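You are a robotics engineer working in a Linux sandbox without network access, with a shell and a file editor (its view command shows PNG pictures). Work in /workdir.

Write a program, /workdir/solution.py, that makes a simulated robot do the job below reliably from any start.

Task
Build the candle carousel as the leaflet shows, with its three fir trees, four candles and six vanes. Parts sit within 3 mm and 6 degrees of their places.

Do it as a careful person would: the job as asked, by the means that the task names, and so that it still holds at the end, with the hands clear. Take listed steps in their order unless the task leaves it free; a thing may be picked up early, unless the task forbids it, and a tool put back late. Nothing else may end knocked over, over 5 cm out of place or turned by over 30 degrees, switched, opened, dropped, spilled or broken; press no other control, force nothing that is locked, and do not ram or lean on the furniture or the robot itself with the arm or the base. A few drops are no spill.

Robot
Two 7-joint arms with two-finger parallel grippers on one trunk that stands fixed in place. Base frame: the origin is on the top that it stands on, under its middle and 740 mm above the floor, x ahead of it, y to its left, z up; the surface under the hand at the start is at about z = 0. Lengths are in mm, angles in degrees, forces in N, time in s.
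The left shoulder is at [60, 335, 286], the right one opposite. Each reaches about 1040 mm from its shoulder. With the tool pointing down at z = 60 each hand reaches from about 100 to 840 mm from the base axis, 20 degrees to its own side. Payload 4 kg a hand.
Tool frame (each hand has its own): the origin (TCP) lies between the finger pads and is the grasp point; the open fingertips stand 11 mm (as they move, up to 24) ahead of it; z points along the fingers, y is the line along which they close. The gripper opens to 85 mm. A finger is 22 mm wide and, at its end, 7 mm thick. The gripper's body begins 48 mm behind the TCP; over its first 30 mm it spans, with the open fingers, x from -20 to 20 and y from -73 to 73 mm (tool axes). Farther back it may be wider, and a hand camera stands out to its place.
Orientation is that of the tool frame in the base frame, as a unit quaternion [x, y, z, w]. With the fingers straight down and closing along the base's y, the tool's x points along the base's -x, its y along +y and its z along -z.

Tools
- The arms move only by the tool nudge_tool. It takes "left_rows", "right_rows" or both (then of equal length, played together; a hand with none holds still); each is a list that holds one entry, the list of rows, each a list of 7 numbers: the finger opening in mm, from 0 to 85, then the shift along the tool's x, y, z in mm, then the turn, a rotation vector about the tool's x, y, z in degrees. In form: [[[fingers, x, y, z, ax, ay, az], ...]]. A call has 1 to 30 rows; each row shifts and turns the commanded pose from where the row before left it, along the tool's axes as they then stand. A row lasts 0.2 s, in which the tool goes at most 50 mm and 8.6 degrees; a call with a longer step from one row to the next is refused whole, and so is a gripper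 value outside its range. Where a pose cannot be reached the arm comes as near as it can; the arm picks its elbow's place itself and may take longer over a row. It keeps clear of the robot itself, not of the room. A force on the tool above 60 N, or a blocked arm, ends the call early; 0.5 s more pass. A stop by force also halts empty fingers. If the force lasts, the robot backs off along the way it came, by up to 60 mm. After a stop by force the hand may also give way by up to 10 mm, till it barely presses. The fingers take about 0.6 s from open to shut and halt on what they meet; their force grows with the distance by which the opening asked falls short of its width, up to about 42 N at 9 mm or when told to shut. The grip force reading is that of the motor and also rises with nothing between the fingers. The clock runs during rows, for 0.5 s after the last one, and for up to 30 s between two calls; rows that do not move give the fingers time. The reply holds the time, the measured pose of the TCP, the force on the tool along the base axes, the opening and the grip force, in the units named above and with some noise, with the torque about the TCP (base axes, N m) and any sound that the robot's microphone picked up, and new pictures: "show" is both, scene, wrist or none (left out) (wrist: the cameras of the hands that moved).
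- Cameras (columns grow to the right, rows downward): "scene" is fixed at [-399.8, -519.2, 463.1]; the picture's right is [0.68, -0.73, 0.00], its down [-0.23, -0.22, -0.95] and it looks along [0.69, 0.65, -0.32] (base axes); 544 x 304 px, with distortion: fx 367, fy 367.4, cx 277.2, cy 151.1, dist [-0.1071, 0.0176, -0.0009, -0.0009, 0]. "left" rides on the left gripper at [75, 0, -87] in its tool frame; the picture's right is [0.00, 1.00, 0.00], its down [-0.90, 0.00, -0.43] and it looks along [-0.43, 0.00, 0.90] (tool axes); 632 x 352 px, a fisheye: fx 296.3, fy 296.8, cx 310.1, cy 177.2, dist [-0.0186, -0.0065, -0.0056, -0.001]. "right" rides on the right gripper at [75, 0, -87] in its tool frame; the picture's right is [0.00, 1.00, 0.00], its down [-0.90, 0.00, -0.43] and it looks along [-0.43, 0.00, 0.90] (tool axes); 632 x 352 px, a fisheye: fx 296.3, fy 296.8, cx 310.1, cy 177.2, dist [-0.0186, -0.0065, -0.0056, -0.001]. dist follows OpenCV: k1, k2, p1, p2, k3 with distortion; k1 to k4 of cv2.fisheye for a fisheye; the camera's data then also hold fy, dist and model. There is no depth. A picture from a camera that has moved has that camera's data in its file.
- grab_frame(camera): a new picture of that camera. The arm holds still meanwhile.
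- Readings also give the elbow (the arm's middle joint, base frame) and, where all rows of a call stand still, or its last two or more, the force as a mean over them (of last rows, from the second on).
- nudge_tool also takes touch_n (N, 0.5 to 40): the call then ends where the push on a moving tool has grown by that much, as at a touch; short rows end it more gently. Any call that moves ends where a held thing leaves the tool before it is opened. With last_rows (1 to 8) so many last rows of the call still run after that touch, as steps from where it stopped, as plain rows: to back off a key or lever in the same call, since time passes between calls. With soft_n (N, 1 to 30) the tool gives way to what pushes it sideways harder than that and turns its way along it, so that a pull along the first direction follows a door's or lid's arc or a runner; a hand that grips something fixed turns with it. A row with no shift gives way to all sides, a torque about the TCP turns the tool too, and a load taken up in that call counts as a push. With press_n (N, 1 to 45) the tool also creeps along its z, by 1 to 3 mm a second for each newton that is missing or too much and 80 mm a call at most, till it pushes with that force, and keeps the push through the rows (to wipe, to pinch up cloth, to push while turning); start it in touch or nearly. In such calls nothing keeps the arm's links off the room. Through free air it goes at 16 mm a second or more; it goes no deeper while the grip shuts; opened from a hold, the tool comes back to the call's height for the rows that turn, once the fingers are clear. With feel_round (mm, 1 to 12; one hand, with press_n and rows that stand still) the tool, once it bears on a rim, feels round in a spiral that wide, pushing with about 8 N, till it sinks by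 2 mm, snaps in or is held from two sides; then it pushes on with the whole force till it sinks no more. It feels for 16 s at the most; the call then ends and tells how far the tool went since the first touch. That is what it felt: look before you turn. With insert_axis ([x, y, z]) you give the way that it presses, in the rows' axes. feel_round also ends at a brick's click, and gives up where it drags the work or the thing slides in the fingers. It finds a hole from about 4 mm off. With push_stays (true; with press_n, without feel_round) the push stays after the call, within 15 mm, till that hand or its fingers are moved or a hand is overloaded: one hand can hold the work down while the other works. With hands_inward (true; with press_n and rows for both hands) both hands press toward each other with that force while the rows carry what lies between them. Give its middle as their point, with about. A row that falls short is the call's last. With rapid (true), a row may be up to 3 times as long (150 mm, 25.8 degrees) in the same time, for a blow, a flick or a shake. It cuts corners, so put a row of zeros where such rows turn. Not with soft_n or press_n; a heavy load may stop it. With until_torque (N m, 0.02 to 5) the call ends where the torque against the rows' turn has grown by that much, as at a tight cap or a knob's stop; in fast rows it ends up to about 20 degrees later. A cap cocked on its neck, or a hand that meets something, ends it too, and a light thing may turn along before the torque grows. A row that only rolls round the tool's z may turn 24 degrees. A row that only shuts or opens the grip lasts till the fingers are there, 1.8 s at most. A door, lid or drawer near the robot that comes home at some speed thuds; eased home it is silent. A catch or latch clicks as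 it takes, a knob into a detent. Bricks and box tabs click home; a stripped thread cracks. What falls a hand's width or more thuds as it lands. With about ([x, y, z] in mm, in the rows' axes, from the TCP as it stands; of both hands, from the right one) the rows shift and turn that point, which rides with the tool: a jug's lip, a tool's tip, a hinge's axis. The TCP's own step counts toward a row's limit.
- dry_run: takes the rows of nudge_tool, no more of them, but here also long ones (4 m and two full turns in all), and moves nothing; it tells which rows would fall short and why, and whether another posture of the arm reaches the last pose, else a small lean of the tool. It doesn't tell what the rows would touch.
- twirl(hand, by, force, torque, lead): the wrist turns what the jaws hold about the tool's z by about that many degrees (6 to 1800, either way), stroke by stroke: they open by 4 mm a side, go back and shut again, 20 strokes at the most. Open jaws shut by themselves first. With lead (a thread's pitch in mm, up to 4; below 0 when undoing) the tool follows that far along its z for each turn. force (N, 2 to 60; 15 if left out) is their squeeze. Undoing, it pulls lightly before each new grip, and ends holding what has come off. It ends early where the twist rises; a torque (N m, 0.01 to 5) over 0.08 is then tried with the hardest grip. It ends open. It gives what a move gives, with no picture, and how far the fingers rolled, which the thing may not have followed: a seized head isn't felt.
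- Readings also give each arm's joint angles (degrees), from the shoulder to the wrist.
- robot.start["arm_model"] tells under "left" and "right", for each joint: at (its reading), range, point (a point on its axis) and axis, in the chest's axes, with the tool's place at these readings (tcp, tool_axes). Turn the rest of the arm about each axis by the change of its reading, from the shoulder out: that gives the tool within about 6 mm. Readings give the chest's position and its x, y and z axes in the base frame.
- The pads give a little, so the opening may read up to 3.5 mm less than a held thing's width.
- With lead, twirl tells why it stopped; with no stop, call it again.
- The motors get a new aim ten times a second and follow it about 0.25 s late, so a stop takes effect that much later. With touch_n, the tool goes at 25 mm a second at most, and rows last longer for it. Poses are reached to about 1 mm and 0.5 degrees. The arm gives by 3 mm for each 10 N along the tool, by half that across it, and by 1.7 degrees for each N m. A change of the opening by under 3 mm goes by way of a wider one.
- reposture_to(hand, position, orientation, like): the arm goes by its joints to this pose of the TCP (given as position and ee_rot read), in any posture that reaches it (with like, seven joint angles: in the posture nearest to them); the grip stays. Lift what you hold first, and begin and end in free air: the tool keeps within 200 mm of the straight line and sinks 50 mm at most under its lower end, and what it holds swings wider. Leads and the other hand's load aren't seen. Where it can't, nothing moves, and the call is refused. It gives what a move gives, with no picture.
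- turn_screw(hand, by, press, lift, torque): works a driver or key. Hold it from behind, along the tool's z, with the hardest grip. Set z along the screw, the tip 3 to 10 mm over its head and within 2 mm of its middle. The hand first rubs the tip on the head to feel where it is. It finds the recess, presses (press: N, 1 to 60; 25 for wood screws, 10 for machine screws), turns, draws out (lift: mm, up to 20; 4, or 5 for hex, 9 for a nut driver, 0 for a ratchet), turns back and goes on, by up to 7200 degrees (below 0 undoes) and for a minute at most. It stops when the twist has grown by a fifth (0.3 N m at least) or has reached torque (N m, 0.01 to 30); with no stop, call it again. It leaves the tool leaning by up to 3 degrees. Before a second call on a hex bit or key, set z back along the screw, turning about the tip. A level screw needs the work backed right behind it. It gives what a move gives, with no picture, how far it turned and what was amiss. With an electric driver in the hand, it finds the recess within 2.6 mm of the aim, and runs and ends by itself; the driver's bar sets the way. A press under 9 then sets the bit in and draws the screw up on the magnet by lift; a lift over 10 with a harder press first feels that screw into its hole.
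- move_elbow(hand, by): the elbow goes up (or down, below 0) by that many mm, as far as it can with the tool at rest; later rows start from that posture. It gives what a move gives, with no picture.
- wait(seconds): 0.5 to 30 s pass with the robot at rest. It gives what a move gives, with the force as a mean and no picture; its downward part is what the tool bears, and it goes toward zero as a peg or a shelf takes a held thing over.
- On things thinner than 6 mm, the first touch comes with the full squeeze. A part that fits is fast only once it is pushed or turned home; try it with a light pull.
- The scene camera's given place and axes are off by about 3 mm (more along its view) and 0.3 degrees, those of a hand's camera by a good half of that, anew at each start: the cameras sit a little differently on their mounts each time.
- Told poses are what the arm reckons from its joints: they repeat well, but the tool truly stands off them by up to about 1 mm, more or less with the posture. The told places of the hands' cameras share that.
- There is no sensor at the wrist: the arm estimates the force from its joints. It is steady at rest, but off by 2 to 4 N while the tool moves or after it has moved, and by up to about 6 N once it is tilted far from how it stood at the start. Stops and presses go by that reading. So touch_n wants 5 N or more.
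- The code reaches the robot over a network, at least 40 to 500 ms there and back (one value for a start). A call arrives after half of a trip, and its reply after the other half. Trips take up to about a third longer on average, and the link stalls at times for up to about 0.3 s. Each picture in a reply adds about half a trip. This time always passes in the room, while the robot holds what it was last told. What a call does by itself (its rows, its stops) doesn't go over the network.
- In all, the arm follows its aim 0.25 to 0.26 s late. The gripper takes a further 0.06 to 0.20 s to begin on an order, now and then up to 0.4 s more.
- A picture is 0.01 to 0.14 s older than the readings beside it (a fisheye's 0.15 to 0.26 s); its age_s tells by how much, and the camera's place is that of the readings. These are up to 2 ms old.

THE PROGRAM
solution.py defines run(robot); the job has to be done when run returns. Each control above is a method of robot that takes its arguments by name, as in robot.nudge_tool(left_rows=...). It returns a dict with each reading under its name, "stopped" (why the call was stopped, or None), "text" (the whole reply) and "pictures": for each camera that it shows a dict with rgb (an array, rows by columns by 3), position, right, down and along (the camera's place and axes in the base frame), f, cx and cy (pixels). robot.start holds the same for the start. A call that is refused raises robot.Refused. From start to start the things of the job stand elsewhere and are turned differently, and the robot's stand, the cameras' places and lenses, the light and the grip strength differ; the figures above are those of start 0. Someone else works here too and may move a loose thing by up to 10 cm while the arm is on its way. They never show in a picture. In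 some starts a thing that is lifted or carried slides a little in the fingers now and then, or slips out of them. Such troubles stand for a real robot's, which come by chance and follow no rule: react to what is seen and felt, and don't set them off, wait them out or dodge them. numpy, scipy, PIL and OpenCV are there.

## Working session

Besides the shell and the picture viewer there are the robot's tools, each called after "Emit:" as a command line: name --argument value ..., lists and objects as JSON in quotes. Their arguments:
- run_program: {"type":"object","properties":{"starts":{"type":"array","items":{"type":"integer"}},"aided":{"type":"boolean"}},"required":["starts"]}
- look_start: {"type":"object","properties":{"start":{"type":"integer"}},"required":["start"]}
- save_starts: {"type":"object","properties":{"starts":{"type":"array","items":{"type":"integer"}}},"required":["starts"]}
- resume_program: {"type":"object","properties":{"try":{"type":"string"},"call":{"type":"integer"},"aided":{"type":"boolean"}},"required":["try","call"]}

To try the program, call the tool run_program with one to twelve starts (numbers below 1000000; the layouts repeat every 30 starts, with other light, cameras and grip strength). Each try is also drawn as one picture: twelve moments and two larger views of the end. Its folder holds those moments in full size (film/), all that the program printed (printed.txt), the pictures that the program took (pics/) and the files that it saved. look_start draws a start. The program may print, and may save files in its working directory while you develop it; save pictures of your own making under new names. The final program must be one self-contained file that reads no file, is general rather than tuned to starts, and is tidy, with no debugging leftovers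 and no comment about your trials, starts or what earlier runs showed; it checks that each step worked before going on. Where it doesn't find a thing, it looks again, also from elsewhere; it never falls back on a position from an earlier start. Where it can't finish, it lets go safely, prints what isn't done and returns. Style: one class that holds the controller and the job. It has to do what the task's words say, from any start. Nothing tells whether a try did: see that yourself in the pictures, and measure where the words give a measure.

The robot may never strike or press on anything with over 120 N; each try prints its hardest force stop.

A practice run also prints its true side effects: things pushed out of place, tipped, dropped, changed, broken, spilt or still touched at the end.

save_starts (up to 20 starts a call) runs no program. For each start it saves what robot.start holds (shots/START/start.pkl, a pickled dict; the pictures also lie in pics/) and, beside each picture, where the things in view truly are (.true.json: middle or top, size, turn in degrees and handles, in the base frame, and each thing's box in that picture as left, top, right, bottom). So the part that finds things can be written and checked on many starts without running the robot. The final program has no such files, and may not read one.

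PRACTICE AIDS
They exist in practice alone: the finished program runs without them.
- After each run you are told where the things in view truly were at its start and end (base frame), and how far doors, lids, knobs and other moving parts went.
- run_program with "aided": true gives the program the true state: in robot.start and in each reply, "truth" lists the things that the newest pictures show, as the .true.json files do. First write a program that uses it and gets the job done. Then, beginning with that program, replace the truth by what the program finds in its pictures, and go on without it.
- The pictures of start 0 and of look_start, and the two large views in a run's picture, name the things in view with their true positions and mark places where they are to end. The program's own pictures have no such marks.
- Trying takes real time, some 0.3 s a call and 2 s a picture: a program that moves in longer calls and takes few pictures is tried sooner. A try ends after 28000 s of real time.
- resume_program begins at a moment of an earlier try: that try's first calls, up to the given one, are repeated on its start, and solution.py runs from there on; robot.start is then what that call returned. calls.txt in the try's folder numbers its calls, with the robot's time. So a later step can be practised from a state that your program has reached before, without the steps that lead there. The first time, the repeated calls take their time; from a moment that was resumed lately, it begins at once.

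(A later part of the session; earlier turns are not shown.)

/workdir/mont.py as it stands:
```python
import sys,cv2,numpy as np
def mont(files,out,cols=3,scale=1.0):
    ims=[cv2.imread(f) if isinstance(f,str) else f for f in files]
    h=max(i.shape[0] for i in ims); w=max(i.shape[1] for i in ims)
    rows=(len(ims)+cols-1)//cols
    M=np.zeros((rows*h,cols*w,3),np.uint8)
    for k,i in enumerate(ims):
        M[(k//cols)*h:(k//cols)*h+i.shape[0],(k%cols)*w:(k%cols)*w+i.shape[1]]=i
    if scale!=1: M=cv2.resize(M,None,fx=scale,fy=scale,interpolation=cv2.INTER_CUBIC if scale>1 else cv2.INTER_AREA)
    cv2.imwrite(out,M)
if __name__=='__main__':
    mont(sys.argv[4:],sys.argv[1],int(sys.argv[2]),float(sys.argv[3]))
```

Emit:
run_program --starts '[5020,5060,5091,5123,5154,5185,5217,5249,5250,5292,5317,5356]'

```text
start 5020: the program ran to its end; ended at 1338 s after 701 calls; force stops 0; side effects: none; picture: runs/032_start5020/film.png
truly, at the start (base frame, mm): carousel base middle [391.0, -46.0, 112.0], turned -84.0 degrees; carousel turntable middle [454.0, -333.0, 17.0], turned -100.0 degrees; wooden fir tree middle [596.0, -368.0, 35.0], turned 99.0 degrees; wooden fir tree middle [328.0, -470.0, 35.0], turned -153.0 degrees; wooden fir tree middle [595.0, -306.0, 35.0], turned 37.0 degrees; brass candle socket middle [224.0, -216.0, 15.0], turned 62.0 degrees; small red candle middle [319.0, -217.0, 47.0], turned -95.0 degrees; brass candle socket middle [681.0, -328.0, 15.0], turned 33.0 degrees; small red candle middle [315.0, -267.0, 47.0], turned -95.0 degrees; brass candle socket middle [641.0, -496.0, 15.0], turned 139.0 degrees; small red candle middle [311.0, -317.0, 47.0], turned -95.0 degrees; brass candle socket middle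 [421.0, -473.0, 15.0], turned 67.0 degrees; small red candle middle [307.0, -366.0, 47.0], turned -95.0 degrees; turned column middle [513.0, 292.0, 55.0], turned 80.0 degrees; fan hub middle [494.0, 177.0, 21.0], turned -85.0 degrees; fan vane middle [460.0, 302.0, 11.0], turned 74.0 degrees
truly, at the end (base frame, mm): carousel base middle [391.0, -46.0, 112.0], turned -84.0 degrees; carousel turntable middle [391.0, -46.0, 49.0], turned -23.0 degrees; wooden fir tree middle [356.0, -72.0, 71.0], turned 165.0 degrees; wooden fir tree middle [431.0, -63.0, 71.0], turned -178.0 degrees; wooden fir tree middle [386.0, -3.0, 71.0], turned -137.0 degrees; small red candle middle [319.0, 12.0, 63.0], turned -59.0 degrees; brass candle socket middle [333.0, -117.0, 31.0], turned 46.0 degrees; small red candle middle [463.0, -103.0, 63.0], turned -89.0 degrees; brass candle socket middle [319.0, 12.0, 31.0], turned 29.0 degrees; brass candle socket middle [463.0, -103.0, 31.0], turned 42.0 degrees; small red candle middle [333.0, -117.0, 63.0], turned -28.0 degrees; turned column middle [391.0, -47.0, 121.0], turned 29.0 degrees; fan hub middle [391.0, -46.0, 197.0], turned -114.0 degrees; fan vane middle [437.0, -109.0, 198.0], turned -54.0 degrees; fan vane middle [346.0, 16.0, 198.0], turned 126.0 degrees; fan vane middle [314.0, -55.0, 198.0], turned -174.0 degrees
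Setback: there is no free way for the left hand
The carousel is built.

start 5060: the program ran to its end; ended at 1251 s after 661 calls; force stops 0; side effects: none; picture: runs/032_start5060/film.png
truly, at the start (base frame, mm): carousel base middle [403.0, 358.0, 112.0], turned -83.0 degrees; carousel turntable middle [429.0, 145.0, 17.0], turned 87.0 degrees; wooden fir tree middle [332.0, 72.0, 35.0], turned -175.0 degrees; wooden fir tree middle [556.0, 47.0, 35.0], turned -126.0 degrees; wooden fir tree middle [263.0, -95.0, 35.0], turned 101.0 degrees; brass candle socket middle [429.0, 30.0, 15.0], turned 147.0 degrees; small red candle middle [256.0, 177.0, 47.0], turned -91.0 degrees; brass candle socket middle [163.0, -19.0, 15.0], turned 63.0 degrees; small red candle middle [255.0, 127.0, 47.0], turned -91.0 degrees; brass candle socket middle [154.0, 60.0, 15.0], turned -94.0 degrees; small red candle middle [254.0, 77.0, 47.0], turned -91.0 degrees; brass candle socket middle [506.0, -81.0, 15.0], turned 179.0 degrees; small red candle middle [253.0, 27.0, 47.0], turned -91.0 degrees; turned column middle [525.0, 728.0, 55.0], turned 113.0 degrees; fan hub middle [615.0, 701.0, 21.0], turned -21.0 degrees; fan vane middle [150.0, 472.0, 11.0], turned 14.0 degrees
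truly, at the end (base frame, mm): carousel base middle [403.0, 358.0, 112.0], turned -83.0 degrees; carousel turntable middle [402.0, 358.0, 49.0], turned 127.0 degrees; wooden fir tree middle [445.0, 364.0, 71.0], turned -168.0 degrees; wooden fir tree middle [385.0, 319.0, 71.0], turned 32.0 degrees; wooden fir tree middle [376.0, 393.0, 71.0], turned -132.0 degrees; brass candle socket middle [331.0, 415.0, 31.0], turned -115.0 degrees; small red candle middle [475.0, 300.0, 63.0], turned -54.0 degrees; brass candle socket middle [460.0, 430.0, 31.0], turned -109.0 degrees; small red candle middle [460.0, 430.0, 63.0], turned 6.0 degrees; brass candle socket middle [475.0, 300.0, 31.0], turned -28.0 degrees; small red candle middle [345.0, 285.0, 63.0], turned -114.0 degrees; brass candle socket middle [346.0, 285.0, 31.0], turned -29.0 degrees; small red candle middle [331.0, 415.0, 63.0], turned 36.0 degrees; turned column middle [403.0, 358.0, 121.0], turned 60.0 degrees; fan hub middle [403.0, 358.0, 197.0], turned -55.0 degrees; fan vane middle [359.0, 421.0, 198.0], turned 125.0 degrees
The carousel is built.

start 5091: the program ran to its end; ended at 1409 s after 738 calls; force stops 0; side effects: none; picture: runs/032_start5091/film.png
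truly, at the start (base frame, mm): carousel base middle [348.0, 81.0, 112.0], turned -81.0 degrees; carousel turntable middle [397.0, -150.0, 17.0], turned -91.0 degrees; wooden fir tree middle [540.0, -193.0, 35.0], turned -103.0 degrees; wooden fir tree middle [276.0, -111.0, 35.0], turned -52.0 degrees; wooden fir tree middle [435.0, -316.0, 35.0], turned 12.0 degrees; brass candle socket middle [287.0, -261.0, 15.0], turned 66.0 degrees; small red candle middle [181.0, -94.0, 47.0], turned -78.0 degrees; brass candle socket middle [102.0, 38.0, 15.0], turned 67.0 degrees; small red candle middle [191.0, -143.0, 47.0], turned -78.0 degrees; brass candle socket middle [314.0, -352.0, 15.0], turned -174.0 degrees; small red candle middle [201.0, -192.0, 47.0], turned -78.0 degrees; brass candle socket middle [497.0, -301.0, 15.0], turned -63.0 degrees; small red candle middle [211.0, -241.0, 47.0], turned -78.0 degrees; turned column middle [148.0, 312.0, 55.0], turned 7.0 degrees; fan hub middle [441.0, 281.0, 21.0], turned -99.0 degrees; fan vane middle [137.0, 443.0, 11.0], turned 16.0 degrees
truly, at the end (base frame, mm): carousel base middle [348.0, 81.0, 112.0], turned -81.0 degrees; carousel turntable middle [348.0, 82.0, 49.0], turned -52.0 degrees; wooden fir tree middle [365.0, 122.0, 71.0], turned 24.0 degrees; wooden fir tree middle [374.0, 47.0, 71.0], turned 166.0 degrees; wooden fir tree middle [305.0, 76.0, 71.0], turned 171.0 degrees; brass candle socket middle [422.0, 27.0, 31.0], turned -168.0 degrees; small red candle middle [293.0, 8.0, 63.0], turned -70.0 degrees; brass candle socket middle [293.0, 8.0, 31.0], turned -44.0 degrees; small red candle middle [423.0, 26.0, 63.0], turned -159.0 degrees; brass candle socket middle [403.0, 156.0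, 31.0], turned -45.0 degrees; small red candle middle [403.0, 156.0, 63.0], turned 21.0 degrees; brass candle socket middle [274.0, 136.0, 31.0], turned 37.0 degrees; small red candle middle [274.0, 137.0, 63.0], turned -9.0 degrees; turned column middle [348.0, 82.0, 121.0], turned 92.0 degrees; fan hub middle [348.0, 81.0, 197.0], turned -145.0 degrees; fan vane middle [354.0, 4.0, 198.0], turned -85.0 degrees
The carousel is built.

start 5123: the program ran to its end; ended at 1085 s after 453 calls; force stops 0; side effects: none; picture: runs/032_start5123/film.png
truly, at the start (base frame, mm): carousel base middle [401.0, 143.0, 112.0], turned -91.0 degrees; carousel turntable middle [301.0, -85.0, 17.0], turned -84.0 degrees; wooden fir tree middle [493.0, -293.0, 35.0], turned -175.0 degrees; wooden fir tree middle [690.0, -127.0, 35.0], turned 83.0 degrees; wooden fir tree middle [450.0, -157.0, 35.0], turned 166.0 degrees; brass candle socket middle [172.0, -244.0, 15.0], turned 92.0 degrees; small red candle middle [93.0, 65.0, 47.0], turned -56.0 degrees; brass candle socket middle [266.0, -265.0, 15.0], turned -60.0 degrees; small red candle middle [121.0, 24.0, 47.0], turned -56.0 degrees; brass candle socket middle [480.0, -228.0, 15.0], turned 174.0 degrees; small red candle middle [149.0, -18.0, 47.0], turned -56.0 degrees; brass candle socket middle [505.0, -67.0, 15.0], turned -88.0 degrees; small red candle middle [177.0, -59.0, 47.0], turned -56.0 degrees; turned column middle [656.0, 450.0, 55.0], turned 65.0 degrees; fan hub middle [485.0, 369.0, 21.0], turned -85.0 degrees; fan vane middle [214.0, 558.0, 11.0], turned -173.0 degrees
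truly, at the end (base frame, mm): carousel base middle [402.0, 143.0, 112.0], turned -91.0 degrees; carousel turntable middle [402.0, 143.0, 49.0], turned -29.0 degrees; wooden fir tree middle [439.0, 122.0, 71.0], turned 34.0 degrees; wooden fir tree middle [401.0, 186.0, 71.0], turned -66.0 degrees; wooden fir tree middle [364.0, 122.0, 71.0], turned -104.0 degrees; brass candle socket middle [466.0, 77.0, 31.0], turned 6.0 degrees; small red candle middle [466.0, 78.0, 63.0], turned 3.0 degrees; brass candle socket middle [336.0, 79.0, 31.0], turned -121.0 degrees; small red candle middle [446.0, 278.0, 7.0], turned -101.0 degrees; brass candle socket middle [337.0, 209.0, 31.0], turned -39.0 degrees; small red candle middle [468.0, 207.0, 63.0], turned -57.0 degrees; brass candle socket middle [468.0, 207.0, 31.0], turned -41.0 degrees; small red candle middle [337.0, 79.0, 63.0], turned 3.0 degrees; turned column middle [656.0, 450.0, 55.0], turned 65.0 degrees; fan hub middle [485.0, 369.0, 21.0], turned -85.0 degrees; fan vane middle [214.0, 558.0, 11.0], turned -173.0 degrees
Setback: the candle is not where it should be
Setback: no hand can get at the candle
Setback: no hand can get at the candle
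Setback: no hand can get at the candle
Setback: no hand can get at the candle
Setback: no hand can get at the candle
Setback: no hand can get at the candle
Setback: no hand can get at the candle
Setback: no hand can get at the candle
Setback: no hand can get at the candle
Setback: no hand can get at the candle
Setback: no hand can get at the candle
Setback: no hand can get at the candle
Setback: no hand can get at the candle
Setback: no hand can get at the candle
Setback: no hand can get at the candle
Not done: 1 x candle, 1 x column, 1 x hub, 6 x vane not in place.

start 5154: the program ran to its end; ended at 1475 s after 742 calls; force stops 0; side effects: none; picture: runs/032_start5154/film.png
truly, at the start (base frame, mm): carousel base middle [390.0, -66.0, 112.0], turned -83.0 degrees; carousel turntable middle [460.0, -278.0, 17.0], turned -89.0 degrees; wooden fir tree middle [303.0, -492.0, 35.0], turned 53.0 degrees; wooden fir tree middle [561.0, -424.0, 35.0], turned -134.0 degrees; wooden fir tree middle [74.0, -233.0, 35.0], turned 74.0 degrees; brass candle socket middle [306.0, 105.0, 15.0], turned -67.0 degrees; small red candle middle [257.0, -267.0, 47.0], turned -90.0 degrees; brass candle socket middle [358.0, -345.0, 15.0], turned -32.0 degrees; small red candle middle [257.0, -317.0, 47.0], turned -90.0 degrees; brass candle socket middle [479.0, -395.0, 15.0], turned -172.0 degrees; small red candle middle [257.0, -367.0, 47.0], turned -90.0 degrees; brass candle socket middle [220.0, -166.0, 15.0], turned 56.0 degrees; small red candle middle [258.0, -417.0, 47.0], turned -90.0 degrees; turned column middle [103.0, 215.0, 55.0], turned -57.0 degrees; fan hub middle [185.0, 93.0, 21.0], turned -173.0 degrees; fan vane middle [201.0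, 258.0, 11.0], turned 132.0 degrees
truly, at the end (base frame, mm): carousel base middle [390.0, -66.0, 112.0], turned -83.0 degrees; carousel turntable middle [390.0, -66.0, 49.0], turned -24.0 degrees; wooden fir tree middle [384.0, -23.0, 71.0], turned -151.0 degrees; wooden fir tree middle [354.0, -92.0, 71.0], turned -38.0 degrees; wooden fir tree middle [429.0, -83.0, 71.0], turned -10.0 degrees; brass candle socket middle [462.0, -123.0, 31.0], turned -180.0 degrees; small red candle middle [317.0, -8.0, 63.0], turned -23.0 degrees; brass candle socket middle [333.0, -139.0, 31.0], turned 25.0 degrees; small red candle middle [463.0, -123.0, 63.0], turned -173.0 degrees; brass candle socket middle [317.0, -9.0, 31.0], turned 69.0 degrees; brass candle socket middle [447.0, 7.0, 31.0], turned 120.0 degrees; small red candle middle [333.0, -139.0, 63.0], turned -112.0 degrees; turned column middle [389.0, -66.0, 121.0], turned 68.0 degrees; fan hub middle [389.0, -66.0, 197.0], turned -175.0 degrees; fan vane middle [357.0, -136.0, 198.0], turned -115.0 degrees; fan vane middle [345.0, -3.0, 198.0], turned 125.0 degrees
Setback: the right hand did not get hold of the socket
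The carousel is built.

start 5185: the program ran to its end; ended at 1616 s after 724 calls; force stops 0; side effects: none; picture: runs/032_start5185/film.png
truly, at the start (base frame, mm): carousel base middle [383.0, 33.0, 112.0], turned -92.0 degrees; carousel turntable middle [445.0, -212.0, 17.0], turned 102.0 degrees; wooden fir tree middle [589.0, -300.0, 35.0], turned 87.0 degrees; wooden fir tree middle [574.0, -243.0, 35.0], turned 159.0 degrees; wooden fir tree middle [410.0, -334.0, 35.0], turned -169.0 degrees; brass candle socket middle [159.0, 100.0, 15.0], turned -1.0 degrees; small red candle middle [281.0, -157.0, 47.0], turned -94.0 degrees; brass candle socket middle [173.0, 26.0, 15.0], turned -35.0 degrees; small red candle middle [278.0, -207.0, 47.0], turned -94.0 degrees; brass candle socket middle [181.0, -37.0, 15.0], turned 38.0 degrees; small red candle middle [275.0, -256.0, 47.0], turned -94.0 degrees; brass candle socket middle [697.0, -339.0, 15.0], turned -69.0 degrees; small red candle middle [272.0, -306.0, 47.0], turned -94.0 degrees; turned column middle [651.0, 311.0, 55.0], turned -104.0 degrees; fan hub middle [479.0, 220.0, 21.0], turned -169.0 degrees; fan vane middle [325.0, 512.0, 11.0], turned 94.0 degrees
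truly, at the end (base frame, mm): carousel base middle [383.0, 33.0, 112.0], turned -92.0 degrees; carousel turntable middle [383.0, 33.0, 49.0], turned -33.0 degrees; wooden fir tree middle [345.0, 14.0, 71.0], turned 174.0 degrees; wooden fir tree middle [385.0, 77.0, 71.0], turned -52.0 degrees; brass candle socket middle [320.0, 101.0, 31.0], turned 115.0 degrees; small red candle middle [315.0, -29.0, 63.0], turned -96.0 degrees; brass candle socket middle [451.0, 96.0, 31.0], turned 51.0 degrees; small red candle middle [446.0, -33.0, 63.0], turned -96.0 degrees; brass candle socket middle [446.0, -34.0, 31.0], turned -55.0 degrees; small red candle middle [451.0, 96.0, 63.0], turned -6.0 degrees; brass candle socket middle [315.0, -29.0, 31.0], turned -10.0 degrees; small red candle middle [319.0, 101.0, 63.0], turned 54.0 degrees; turned column middle [382.0, 33.0, 121.0], turned -161.0 degrees; fan hub middle [383.0, 33.0, 197.0], turned 176.0 degrees; fan vane middle [349.0, 103.0, 198.0], turned 116.0 degrees; fan vane middle [460.0, 27.0, 198.0], turned -4.0 degrees
The carousel is built.

start 5217: the program ran to its end; ended at 1450 s after 748 calls; force stops 0; side effects: none; picture: runs/032_start5217/film.png
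truly, at the start (base frame, mm): carousel base middle [398.0, 188.0, 112.0], turned -96.0 degrees; carousel turntable middle [390.0, -53.0, 17.0], turned -94.0 degrees; wooden fir tree middle [553.0, -180.0, 35.0], turned -116.0 degrees; wooden fir tree middle [368.0, -172.0, 35.0], turned -6.0 degrees; wooden fir tree middle [198.0, -229.0, 35.0], turned -6.0 degrees; brass candle socket middle [106.0, -71.0, 15.0], turned 52.0 degrees; small red candle middle [257.0, -1.0, 47.0], turned -85.0 degrees; brass candle socket middle [446.0, -187.0, 15.0], turned 164.0 degrees; small red candle middle [261.0, -51.0, 47.0], turned -85.0 degrees; brass candle socket middle [92.0, -234.0, 15.0], turned 19.0 degrees; small red candle middle [265.0, -101.0, 47.0], turned -85.0 degrees; brass candle socket middle [463.0, -274.0, 15.0], turned -143.0 degrees; small red candle middle [270.0, -150.0, 47.0], turned -85.0 degrees; turned column middle [348.0, 512.0, 55.0], turned -75.0 degrees; fan hub middle [629.0, 463.0, 21.0], turned 48.0 degrees; fan vane middle [137.0, 205.0, 11.0], turned 108.0 degrees
truly, at the end (base frame, mm): carousel base middle [398.0, 188.0, 112.0], turned -96.0 degrees; carousel turntable middle [398.0, 189.0, 49.0], turned -66.0 degrees; wooden fir tree middle [423.0, 224.0, 71.0], turned -151.0 degrees; wooden fir tree middle [416.0, 149.0, 71.0], turned -163.0 degrees; wooden fir tree middle [355.0, 193.0, 71.0], turned 150.0 degrees; brass candle socket middle [470.0, 247.0, 31.0], turned 75.0 degrees; small red candle middle [457.0, 116.0, 63.0], turned -31.0 degrees; brass candle socket middle [327.0, 130.0, 31.0], turned 92.0 degrees; small red candle middle [326.0, 130.0, 63.0], turned -91.0 degrees; brass candle socket middle [457.0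, 117.0, 31.0], turned -101.0 degrees; small red candle middle [470.0, 246.0, 63.0], turned 30.0 degrees; brass candle socket middle [340.0, 260.0, 31.0], turned -147.0 degrees; small red candle middle [340.0, 260.0, 63.0], turned 0.0 degrees; turned column middle [398.0, 188.0, 121.0], turned -133.0 degrees; fan hub middle [398.0, 188.0, 197.0], turned -6.0 degrees; fan vane middle [352.0, 125.0, 198.0], turned -126.0 degrees
The carousel is built.

start 5249: the program ran to its end; ended at 1403 s after 723 calls; force stops 0; side effects: none; picture: runs/032_start5249/film.png
truly, at the start (base frame, mm): carousel base middle [327.0, 88.0, 112.0], turned -92.0 degrees; carousel turntable middle [388.0, -131.0, 17.0], turned -103.0 degrees; wooden fir tree middle [611.0, -187.0, 35.0], turned 71.0 degrees; wooden fir tree middle [391.0, -295.0, 35.0], turned 73.0 degrees; wooden fir tree middle [399.0, -365.0, 35.0], turned -72.0 degrees; brass candle socket middle [268.0, -185.0, 15.0], turned -156.0 degrees; small red candle middle [166.0, -27.0, 47.0], turned -103.0 degrees; brass candle socket middle [283.0, -295.0, 15.0], turned 148.0 degrees; small red candle middle [155.0, -76.0, 47.0], turned -103.0 degrees; brass candle socket middle [481.0, -275.0, 15.0], turned -140.0 degrees; small red candle middle [144.0, -124.0, 47.0], turned -103.0 degrees; brass candle socket middle [33.0, -242.0, 15.0], turned 59.0 degrees; small red candle middle [133.0, -173.0, 47.0], turned -103.0 degrees; turned column middle [442.0, 422.0, 55.0], turned -42.0 degrees; fan hub middle [454.0, 310.0, 21.0], turned -90.0 degrees; fan vane middle [147.0, 481.0, 11.0], turned -138.0 degrees
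truly, at the end (base frame, mm): carousel base middle [327.0, 87.0, 112.0], turned -92.0 degrees; carousel turntable middle [327.0, 88.0, 49.0], turned -61.0 degrees; wooden fir tree middle [349.0, 125.0, 71.0], turned -111.0 degrees; wooden fir tree middle [283.0, 88.0, 71.0], turned -168.0 degrees; wooden fir tree middle [348.0, 50.0, 71.0], turned 137.0 degrees; brass candle socket middle [391.0, 20.0, 31.0], turned -99.0 degrees; small red candle middle [261.0, 25.0, 63.0], turned -104.0 degrees; small red candle middle [391.0, 20.0, 63.0], turned 165.0 degrees; brass candle socket middle [263.0, 154.0, 31.0], turned -142.0 degrees; small red candle middle [395.0, 151.0, 63.0], turned -14.0 degrees; brass candle socket middle [261.0, 25.0, 31.0], turned -92.0 degrees; small red candle middle [263.0, 155.0, 63.0], turned -14.0 degrees; turned column middle [327.0, 87.0, 121.0], turned -113.0 degrees; fan hub middle [328.0, 87.0, 197.0], turned 178.0 degrees; fan vane middle [292.0, 156.0, 198.0], turned 118.0 degrees; fan vane middle [369.0, 153.0, 198.0], turned 58.0 degrees
Setback: the turntable left the right hand
Setback: the left hand did not get hold of the socket
The carousel is built.

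start 5250: the program ran to its end; ended at 1565 s after 720 calls; force stops 0; side effects: none; picture: runs/032_start5250/film.png
truly, at the start (base frame, mm): carousel base middle [380.0, 181.0, 112.0], turned -90.0 degrees; carousel turntable middle [457.0, -91.0, 17.0], turned -87.0 degrees; wooden fir tree middle [569.0, -281.0, 35.0], turned -174.0 degrees; wooden fir tree middle [414.0, -299.0, 35.0], turned 0.0 degrees; wooden fir tree middle [343.0, -102.0, 35.0], turned -3.0 degrees; brass candle socket middle [282.0, -173.0, 15.0], turned 47.0 degrees; small red candle middle [130.0, 27.0, 47.0], turned -56.0 degrees; brass candle socket middle [370.0, -194.0, 15.0], turned -7.0 degrees; small red candle middle [158.0, -14.0, 47.0], turned -56.0 degrees; brass candle socket middle [296.0, 6.0, 15.0], turned 145.0 degrees; small red candle middle [186.0, -55.0, 47.0], turned -56.0 degrees; brass candle socket middle [620.0, -164.0, 15.0], turned -147.0 degrees; small red candle middle [214.0, -97.0, 47.0], turned -56.0 degrees; turned column middle [465.0, 515.0, 55.0], turned 34.0 degrees; fan hub middle [493.0, 371.0, 21.0], turned -98.0 degrees; fan vane middle [195.0, 352.0, 11.0], turned -94.0 degrees
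truly, at the end (base frame, mm): carousel base middle [380.0, 181.0, 112.0], turned -90.0 degrees; carousel turntable middle [380.0, 181.0, 49.0], turned -92.0 degrees; wooden fir tree middle [343.0, 204.0, 71.0], turned 66.0 degrees; wooden fir tree middle [378.0, 137.0, 71.0], turned 178.0 degrees; wooden fir tree middle [418.0, 201.0, 71.0], turned -36.0 degrees; small red candle middle [446.0, 246.0, 63.0], turned 4.0 degrees; brass candle socket middle [315.0, 116.0, 31.0], turned -158.0 degrees; small red candle middle [445.0, 115.0, 63.0], turned 5.0 degrees; brass candle socket middle [445.0, 115.0, 31.0], turned -154.0 degrees; small red candle middle [315.0, 116.0, 63.0], turned -26.0 degrees; small red candle middle [315.0, 247.0, 63.0], turned 95.0 degrees; turned column middle [380.0, 181.0, 121.0], turned 7.0 degrees; fan hub middle [380.0, 181.0, 197.0], turned -152.0 degrees; fan vane middle [448.0, 217.0, 198.0], turned 28.0 degrees; fan vane middle [312.0, 144.0, 198.0], turned -152.0 degrees; fan vane middle [446.0, 140.0, 198.0], turned -32.0 degrees
The carousel is built.

start 5292: the program ran to its end; ended at 1304 s after 694 calls; force stops 0; side effects: none; picture: runs/032_start5292/film.png
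truly, at the start (base frame, mm): carousel base middle [398.0, -50.0, 112.0], turned -97.0 degrees; carousel turntable middle [469.0, -280.0, 17.0], turned -90.0 degrees; wooden fir tree middle [606.0, -309.0, 35.0], turned -17.0 degrees; wooden fir tree middle [243.0, -350.0, 35.0], turned -166.0 degrees; wooden fir tree middle [589.0, -424.0, 35.0], turned -127.0 degrees; brass candle socket middle [129.0, -168.0, 15.0], turned 76.0 degrees; small red candle middle [355.0, -226.0, 47.0], turned -95.0 degrees; brass candle socket middle [430.0, -511.0, 15.0], turned 139.0 degrees; small red candle middle [351.0, -276.0, 47.0], turned -95.0 degrees; brass candle socket middle [476.0, -443.0, 15.0], turned 7.0 degrees; small red candle middle [346.0, -326.0, 47.0], turned -95.0 degrees; brass candle socket middle [489.0, -391.0, 15.0], turned -61.0 degrees; small red candle middle [341.0, -376.0, 47.0], turned -95.0 degrees; turned column middle [705.0, 247.0, 55.0], turned -130.0 degrees; fan hub middle [495.0, 161.0, 21.0], turned -91.0 degrees; fan vane middle [151.0, 242.0, 11.0], turned -13.0 degrees
truly, at the end (base frame, mm): carousel base middle [398.0, -50.0, 112.0], turned -97.0 degrees; carousel turntable middle [397.0, -50.0, 49.0], turned -37.0 degrees; wooden fir tree middle [402.0, -6.0, 71.0], turned 157.0 degrees; wooden fir tree middle [432.0, -75.0, 71.0], turned -173.0 degrees; wooden fir tree middle [358.0, -67.0, 71.0], turned -13.0 degrees; brass candle socket middle [471.0, 7.0, 31.0], turned 91.0 degrees; small red candle middle [455.0, -123.0, 63.0], turned -72.0 degrees; brass candle socket middle [325.0, -106.0, 31.0], turned 101.0 degrees; small red candle middle [471.0, 7.0, 63.0], turned -12.0 degrees; small red candle middle [342.0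, 23.0, 63.0], turned 48.0 degrees; fan hub middle [398.0, -49.0, 197.0], turned -127.0 degrees; fan vane middle [475.0, -58.0, 198.0], turned -7.0 degrees; fan vane middle [428.0, -120.0, 198.0], turned -67.0 degrees; fan vane middle [367.0, 22.0, 198.0], turned 113.0 degrees; fan vane middle [321.0, -40.0, 198.0], turned 173.0 degrees; fan vane middle [444.0, 13.0, 198.0], turned 53.0 degrees
The carousel is built.

start 5317: the program ran to its end; ended at 1255 s after 658 calls; force stops 0; side effects: none; picture: runs/032_start5317/film.png
truly, at the start (base frame, mm): carousel base middle [340.0, 205.0, 112.0], turned -91.0 degrees; carousel turntable middle [419.0, -30.0, 17.0], turned -90.0 degrees; wooden fir tree middle [571.0, -82.0, 35.0], turned 50.0 degrees; wooden fir tree middle [329.0, -153.0, 35.0], turned 16.0 degrees; wooden fir tree middle [430.0, -153.0, 35.0], turned 59.0 degrees; brass candle socket middle [159.0, 252.0, 15.0], turned -78.0 degrees; small red candle middle [141.0, 136.0, 47.0], turned -102.0 degrees; brass candle socket middle [523.0, -210.0, 15.0], turned 80.0 degrees; small red candle middle [131.0, 87.0, 47.0], turned -102.0 degrees; brass candle socket middle [263.0, -43.0, 15.0], turned -51.0 degrees; small red candle middle [121.0, 38.0, 47.0], turned -102.0 degrees; brass candle socket middle [255.0, -202.0, 15.0], turned -23.0 degrees; small red candle middle [110.0, -11.0, 47.0], turned -102.0 degrees; turned column middle [623.0, 484.0, 55.0], turned 51.0 degrees; fan hub middle [454.0, 410.0, 21.0], turned -90.0 degrees; fan vane middle [73.0, 537.0, 11.0], turned -40.0 degrees
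truly, at the end (base frame, mm): carousel base middle [340.0, 205.0, 112.0], turned -91.0 degrees; carousel turntable middle [339.0, 204.0, 49.0], turned -97.0 degrees; wooden fir tree middle [305.0, 230.0, 71.0], turned -76.0 degrees; wooden fir tree middle [379.0, 222.0, 71.0], turned -21.0 degrees; wooden fir tree middle [334.0, 161.0, 71.0], turned -68.0 degrees; brass candle socket middle [407.0, 269.0, 31.0], turned 38.0 degrees; small red candle middle [274.0, 141.0, 63.0], turned -133.0 degrees; brass candle socket middle [276.0, 272.0, 31.0], turned 108.0 degrees; small red candle middle [404.0, 137.0, 63.0], turned -43.0 degrees; brass candle socket middle [404.0, 138.0, 31.0], turned -115.0 degrees; small red candle middle [407.0, 269.0, 63.0], turned -43.0 degrees; brass candle socket middle [274.0, 141.0, 31.0], turned -144.0 degrees; small red candle middle [276.0, 272.0, 63.0], turned 17.0 degrees; turned column middle [339.0, 205.0, 121.0], turned 21.0 degrees; fan hub middle [340.0, 205.0, 197.0], turned -157.0 degrees; fan vane middle [268.0, 175.0, 198.0], turned -157.0 degrees
The carousel is built.

start 5356: the program ran to its end; ended at 1360 s after 712 calls; force stops 0; side effects: none; picture: runs/032_start5356/film.png
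truly, at the start (base frame, mm): carousel base middle [250.0, 251.0, 112.0], turned 86.0 degrees; carousel turntable middle [434.0, 31.0, 17.0], turned -112.0 degrees; wooden fir tree middle [501.0, -212.0, 35.0], turned -116.0 degrees; wooden fir tree middle [586.0, -34.0, 35.0], turned -17.0 degrees; wooden fir tree middle [614.0, -120.0, 35.0], turned -48.0 degrees; brass candle socket middle [423.0, 214.0, 15.0], turned 179.0 degrees; small red candle middle [292.0, 30.0, 47.0], turned -82.0 degrees; brass candle socket middle [90.0, 164.0, 15.0], turned -110.0 degrees; small red candle middle [298.0, -20.0, 47.0], turned -82.0 degrees; brass candle socket middle [126.0, -49.0, 15.0], turned -107.0 degrees; small red candle middle [305.0, -69.0, 47.0], turned -82.0 degrees; brass candle socket middle [417.0, -82.0, 15.0], turned -82.0 degrees; small red candle middle [312.0, -119.0, 47.0], turned -82.0 degrees; turned column middle [480.0, 608.0, 55.0], turned -103.0 degrees; fan hub middle [558.0, 600.0, 21.0], turned -5.0 degrees; fan vane middle [596.0, 508.0, 11.0], turned -20.0 degrees
truly, at the end (base frame, mm): carousel base middle [249.0, 251.0, 112.0], turned 86.0 degrees; carousel turntable middle [249.0, 251.0, 49.0], turned 84.0 degrees; wooden fir tree middle [210.0, 233.0, 71.0], turned 29.0 degrees; wooden fir tree middle [284.0, 225.0, 71.0], turned 98.0 degrees; wooden fir tree middle [254.0, 294.0, 71.0], turned 155.0 degrees; brass candle socket middle [179.0, 191.0, 31.0], turned 22.0 degrees; small red candle middle [309.0, 181.0, 63.0], turned -56.0 degrees; brass candle socket middle [309.0, 181.0, 31.0], turned -112.0 degrees; small red candle middle [319.0, 311.0, 63.0], turned 4.0 degrees; brass candle socket middle [319.0, 311.0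, 31.0], turned -21.0 degrees; small red candle middle [179.0, 191.0, 63.0], turned 34.0 degrees; brass candle socket middle [189.0, 320.0, 31.0], turned -57.0 degrees; small red candle middle [190.0, 320.0, 63.0], turned -86.0 degrees; turned column middle [249.0, 251.0, 121.0], turned 162.0 degrees; fan hub middle [249.0, 251.0, 197.0], turned -79.0 degrees; fan vane middle [322.0, 226.0, 198.0], turned -19.0 degrees
Setback: the left hand did not get hold of the hub
The carousel is built.
```

```bash
cd /workdir; ls runs/032_start5123/ runs/032_start5123/pics | tr '\n' ' ' | sed 's/[0-9]*_[a-z]*\.json //g' | head -c 3000; echo; wc -l runs/032_start5123/calls.txt; sed -n 255,300p runs/032_start5123/calls.txt | cut -c1-220; cat $(ls runs/032_start5123/pics/*.json | tail -1); cat src/d_view.py | sed -n 60,110p
```

```text
runs/032_start5123/: calls.txt film film.png pics printed.txt solution.py  runs/032_start5123/pics: 000_left.png 000_right.png 000_scene.png 010_left.png 014_left.png 018_left.png 026_right.png 030_right.png 033_right.png 041_left.png 047_left.png 051_left.png 061_left.png 069_right.png 075_right.png 081_right.png 089_right.png 095_right.png 101_right.png 106_right.png 114_right.png 121_right.png 127_right.png 133_right.png 140_right.png 151_right.png 157_right.png 162_right.png 169_right.png 179_left.png 185_left.png 188_left.png 196_left.png 203_left.png 209_left.png 213_left.png 221_left.png 227_right.png 233_right.png 240_right.png 248_right.png 260_left.png 265_left.png 270_left.png 280_left.png 285_left.png 288_left.png 290_left.png 294_left.png 299_left.png 305_left.png 310_left.png 317_left.png 325_left.png 330_left.png 334_left.png 342_left.png 347_left.png 352_left.png 355_left.png 363_left.png 369_left.png 371_left.png 373_left.png 377_left.png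 379_left.png 381_left.png 383_left.png 386_left.png 389_left.png 391_left.png 393_left.png 396_left.png 398_left.png 400_left.png 402_left.png 406_left.png 408_left.png 410_left.png 412_left.png 415_left.png 418_left.png 420_left.png 422_left.png 425_left.png 427_left.png 429_left.png 431_left.png 435_left.png 437_left.png 439_left.png 441_left.png 444_left.png 447_left.png 449_left.png 451_left.png 454_left.png 456_left.png 458_left.png 460_left.png 464_left.png 466_left.png 468_left.png 470_left.png 473_left.png 476_left.png 478_left.png 480_left.png 483_left.png 485_left.png 487_left.png 489_left.png 492_left.png 495_left.png 497_left.png 499_left.png 502_left.png 
453 runs/032_start5123/calls.txt
255 475.0 s nudge_tool
256 485.8 s nudge_tool
257 487.6 s reposture_to
258 489.4 s reposture_to
259 491.1 s reposture_to
260 491.9 s nudge_tool
261 492.8 s nudge_tool
262 496.7 s nudge_tool
263 498.1 s nudge_tool
264 499.7 s nudge_tool
265 500.4 s nudge_tool
266 502.7 s reposture_to
267 504.5 s reposture_to
268 506.4 s reposture_to
269 508.0 s reposture_to
270 508.8 s nudge_tool
271 509.7 s nudge_tool
272 510.8 s nudge_tool
273 513.6 s nudge_tool
274 516.1 s nudge_tool
275 517.3 s nudge_tool
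276 518.4 s nudge_tool
277 519.2 s nudge_tool
278 520.5 s nudge_tool
279 524.0 s reposture_to
280 526.4 s reposture_to
281 528.7 s reposture_to
282 531.1 s reposture_to
283 532.3 s nudge_tool
284 533.0 s nudge_tool
285 534.0 s nudge_tool
286 537.8 s nudge_tool
287 539.0 s nudge_tool
288 540.5 s nudge_tool
289 541.3 s nudge_tool
290 543.1 s reposture_to
291 544.6 s reposture_to
292 546.8 s reposture_to
293 547.6 s nudge_tool
294 548.5 s nudge_tool
295 549.6 s nudge_tool
296 552.4 s nudge_tool
297 554.6 s nudge_tool
298 556.1 s nudge_tool
299 557.3 s nudge_tool
300 558.1 s nudge_tool
{"position": [452.0, 152.9, 420.9], "right": [1.0, -0.0001, 0.0004], "down": [-0.0001, -0.9999, 0.0117], "along": [0.0004, -0.0117, -0.9999], "f": 296.3, "cx": 310.1, "cy": 177.2, "fy": 296.8, "dist": [-0.0186, -0.0065, -0.0056, -0.001], "model": "fisheye", "age_s": 0.243}    red, yellow = np.moveaxis(tint - white, 2, 0)
    shade = level[..., 1] - bright
    grey = np.hypot(red, yellow) < 0.08 - 0.16 * np.minimum(shade, 0)
    glint = (image[..., 1] > 240) & (cv2.morphologyEx(shade, cv2.MORPH_TOPHAT, np.ones((25, 25))) > 0.17)

    def with_fringe(patch):
        return (cv2.blur(patch.astype(np.float32), (3, 3)) > 0.25) & ~grey | patch & (shade > 0)

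    rules = {GREEN: with_fringe((red < -0.25) & (yellow > 0.1)),
             RED: with_fringe(red > 0.25 + 0.7 * np.maximum(yellow, 0) - 0.15 * np.minimum(shade, -0.3)),
             BRASS | PALE: (image[..., 0] > 247) & (yellow > 0.09) & (yellow < 0.45) & (red < 0.6 * yellow),
             BRASS: with_fringe((yellow > 0.16) & (yellow > 0.08 + 1.85 * red)
                                | (glint | (shade > 0.35) & (yellow > 0.05)) & (red < 0.05)),
             PALE: (yellow > 0.16) & (yellow > 0.98 * red) & (shade > -1.5),
             DARK: (red > 0.04 - 0.12 * shade) & (shade < -0.15) | (shade < -1.6),
             TABLE: grey}
    return np.select(list(rules.values()), list(rules), OTHER).astype(np.uint8), red + 0.1 * shade


def make_view(picture, position, gap, offset, balls=np.zeros((0, 4))):
    """A hand camera's picture with all that is needed to measure in it, taken with the TCP at this position.

    The offset corrects the camera's mount, and the balls cover what else of the robot may be in sight.
    """
    left, _, right = np.linalg.svd(np.array([picture["right"], picture["down"], picture["along"]], float).T)
    tool = frame(left @ right @ MOUNT[:3, :3].T, position)
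    view = Record(image=np.asarray(picture["rgb"], np.float32), tool=tool, axes=left @ right,
                  eye=carry(tool, MOUNT[:3, 3] + offset), centre=np.array([picture["cx"], picture["cy"]]) - 0.5,
                  focal=np.array([picture["f"], picture["fy"]]), dist=picture["dist"])
    view.usable = beside_fingers(view, gap)
    for ball in balls:
        ray = unit(ball[:3] - view.eye)
        if between(ray, view.axes[:, 2]) < 75:
            rim = unit(np.cross(spokes(12) @ view.axes.T, ray))
            fill(view, view.usable, [ball[:3] + (ball[3] + 2) * rim], value=0)
    view.colours, view.warmth = colours(view.image, view.usable)
    return view


def mount_offset(picture):
    """How far a hand camera sits from its told place, from where its picture shows the open pads."""
    edges = np.vstack([edge_line(*np.multiply(ends, (1, side, 1)), -UP, -UP, spacing)
                       for ends, spacing in zip(PAD_EDGES, (1.4, 1.6, 0.8, 3.1)) for side in (1, -1)])
    pads = Record(solids=[], edges=edges, is_hole=np.ones(len(edges), bool), middle=np.zeros(3), radius=0)
    view = make_view(picture, np.zeros(3), 85, np.zeros(3))
    view.eye, view.axes, view.usable = MOUNT[:3, 3], MOUNT[:3, :3], np.ones_like(view.usable)
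    fits = [fit([view], pads, shift(*start), (3, 3, 3, 0, 0, 0), reaches=(12, 8, 5, 3, 2, 2))
            for start in [(0, 0, 0), *product((-2, 2), (-1.5, 1.5), (-2, 2))]]
    return -best_fit(fits)[0][:3, 3]
```

View /workdir/runs/032_start5123/film.png

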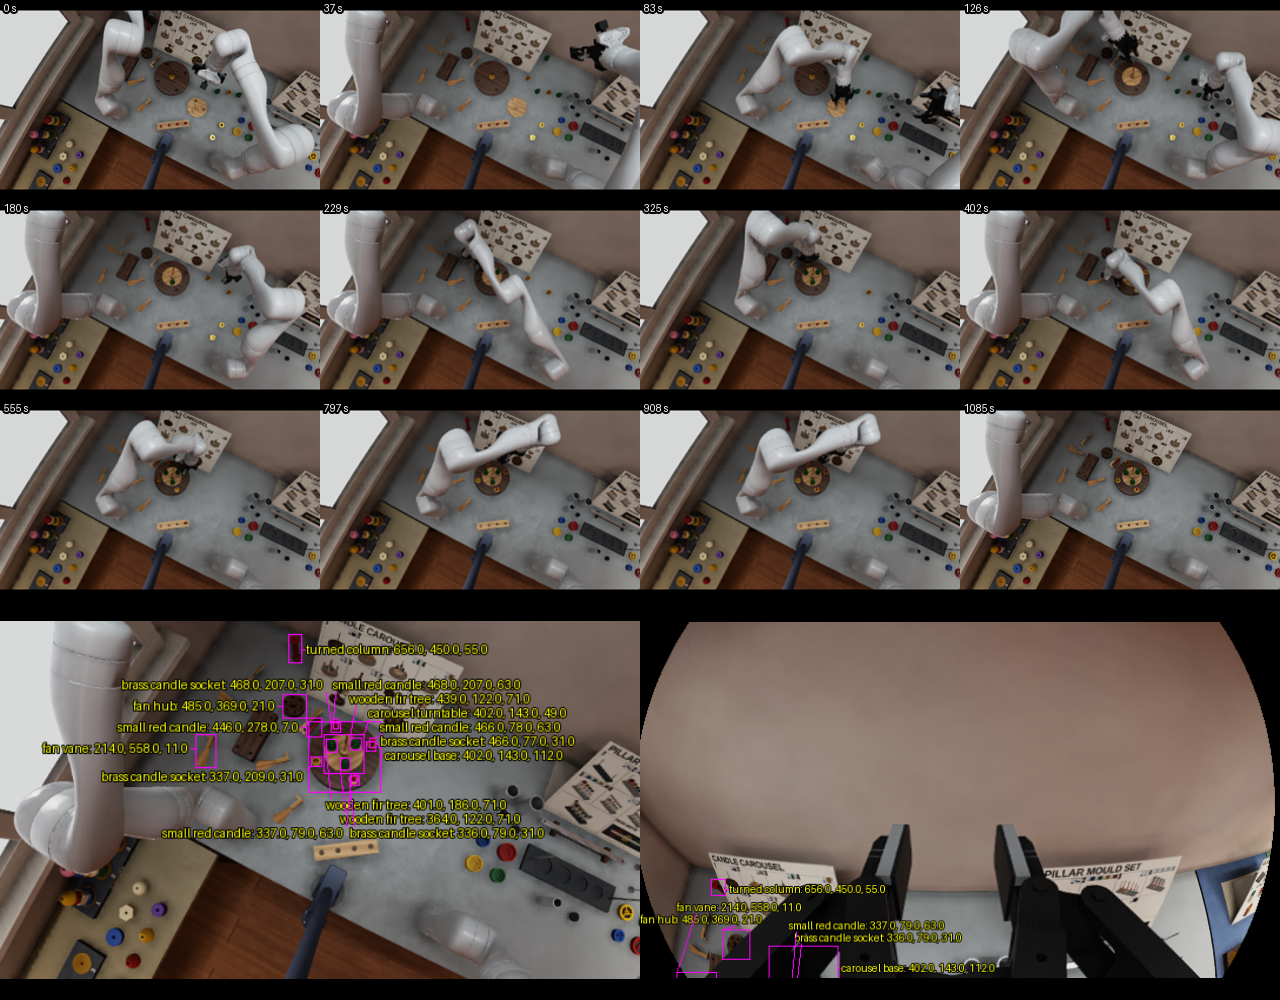

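```bash
cd /workdir && cat > t83.py <<'E'
from vw import *
ims=[]
for n in (334,342,347,352,355,363,369,371,373,377,379,381):
    im=cv2.imread('runs/032_start5123/pics/%03d_left.png'%n);im=(255*(im/255)**.7).astype(np.uint8);cv2.putText(im,str(n),(3,14),0,.5,(255,255,255));ims.append(im)
mont(ims,'v/a.png',3)
E
python3 t83.py; for n in 334 342 347 352 355 363 369 371 373 377; do cut -c1-150 runs/032_start5123/pics/${n}_left.json; echo; done; sed -n 296,345p runs/032_start5123/calls.txt | tr '\n' ';'; cat mkres.py
```

```text
{"position": [467.3, 151.6, 254.8], "right": [0.9999, -0.0152, 0.0034], "down": [-0.0153, -0.9067, 0.4216], "along": [-0.0033, -0.4216, -0.9068], "f":

{"position": [467.4, 152.5, 207.2], "right": [0.9999, -0.0152, 0.0028], "down": [-0.015, -0.9063, 0.4224], "along": [-0.0038, -0.4225, -0.9064], "f": 

{"position": [242.4, -21.7, 244.2], "right": [0.5005, -0.8657, 0.0021], "down": [-0.7809, -0.4503, 0.433], "along": [-0.3738, -0.2184, -0.9014], "f": 

{"position": [242.4, -21.0, 244.3], "right": [0.5004, -0.8658, 0.0016], "down": [-0.7808, -0.4505, 0.4329], "along": [-0.374, -0.2178, -0.9015], "f": 

{"position": [337.3, 153.6, 254.4], "right": [0.9998, -0.0158, 0.0105], "down": [-0.0188, -0.904, 0.4271], "along": [0.0027, -0.4272, -0.9042], "f": 2

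{"position": [337.8, 153.6, 207.7], "right": [0.9998, -0.0163, 0.0098], "down": [-0.0188, -0.9043, 0.4265], "along": [0.0019, -0.4266, -0.9045], "f": 

{"position": [521.8, 262.0, 420.7], "right": [1.0, 0.0033, 0.0002], "down": [0.0032, -1.0, 0.0059], "along": [0.0002, -0.0059, -1.0], "f": 296.3, "cx"

{"position": [451.8, 372.2, 420.6], "right": [1.0, 0.003, -0.0], "down": [0.003, -1.0, 0.0065], "along": [-0.0, -0.0065, -1.0], "f": 296.3, "cx": 310.

{"position": [341.8, 262.7, 420.2], "right": [1.0, 0.0019, -0.002], "down": [0.0018, -1.0, 0.0083], "along": [-0.002, -0.0083, -1.0], "f": 296.3, "cx"

{"position": [451.2, 152.3, 420.7], "right": [1.0, 0.0019, -0.0015], "down": [0.0018, -1.0, 0.008], "along": [-0.0015, -0.008, -1.0], "f": 296.3, "cx"

296 552.4 s nudge_tool;297 554.6 s nudge_tool;298 556.1 s nudge_tool;299 557.3 s nudge_tool;300 558.1 s nudge_tool;301 559.4 s nudge_tool;302 561.5 s reposture_to;303 563.8 s reposture_to;304 565.0 s nudge_tool;305 565.8 s nudge_tool;306 566.7 s nudge_tool;307 570.7 s nudge_tool;308 572.1 s nudge_tool;309 573.7 s nudge_tool;310 574.5 s nudge_tool;311 576.2 s reposture_to;312 577.7 s reposture_to;313 578.5 s nudge_tool;314 579.3 s nudge_tool;315 580.5 s nudge_tool;316 583.3 s nudge_tool;317 585.5 s nudge_tool;318 587.1 s nudge_tool;319 588.2 s nudge_tool;320 589.0 s nudge_tool;321 590.3 s nudge_tool;322 603.3 s reposture_to;323 604.8 s reposture_to;324 606.9 s reposture_to;325 608.5 s nudge_tool;326 609.3 s nudge_tool;327 611.1 s reposture_to;328 611.9 s nudge_tool;329 614.0 s reposture_to;330 614.7 s nudge_tool;331 616.2 s reposture_to;332 617.7 s reposture_to;333 618.4 s nudge_tool;334 637.1 s reposture_to;335 637.9 s nudge_tool;336 639.7 s reposture_to;337 640.6 s nudge_tool;338 642.5 s reposture_to;339 643.3 s nudge_tool;340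 644.8 s reposture_to;341 646.3 s reposture_to;342 647.0 s nudge_tool;343 666.9 s reposture_to;344 667.7 s nudge_tool;345 669.5 s reposture_to;# appends a state restorer to solution.py: python3 mkres.py RUN LOOKCALL
from vw import *
v=get(sys.argv[1],int(sys.argv[2]))
if not any(t.kind is NEXT_KIT[0] for t in v.things):
    R=recs(sys.argv[1]);v.things+=find_next_kit([get(sys.argv[1],c) for c in sorted(R) if not R[c]['things']],*v.walls)
S=[(t.kind.name,t.pose.round(5).tolist(),t.seat) for t in v.things]
open('solution.py','a').write('''
STATE=%r
WALLS=%r
def _survey(s):
    s.set_walls(*WALLS); KD={k.name:k for k in KINDS+[LEAFLET]+NEXT_KIT}
    s.opening={h:round(s.gap(h)) for h in SIDES}
    s.things=[new_thing(KD[n],frame(Rotation.from_matrix(np.array(p)[:3,:3]).as_matrix(),np.array(p)[:3,3]),.8) for n,p,_ in STATE]
    for st in STEPS:
        for t,(_,_,seat) in zip(s.things,STATE):
            if t.kind is st.kind and seat: t.seat=min(s.free_seats(st),key=lambda q:apart(q.parent.pose@q.pose,t.pose))
Logged.survey=_survey
'''%(S,tuple(map(float,v.walls))))
off=open('runs/%s/log.txt'%sys.argv[1].replace(':','_start')).readline()[8:].replace('array','np.array')
open('solution.py','a').write('''
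OFFS=%s
def mount_offset(p): return OFFS[p['hand']]
_run=run
def run(robot):
    robot.start['pictures']={h:dict(hand=h,rgb=np.zeros(3)) for h in SIDES}; _run(robot)
'''%off)
```

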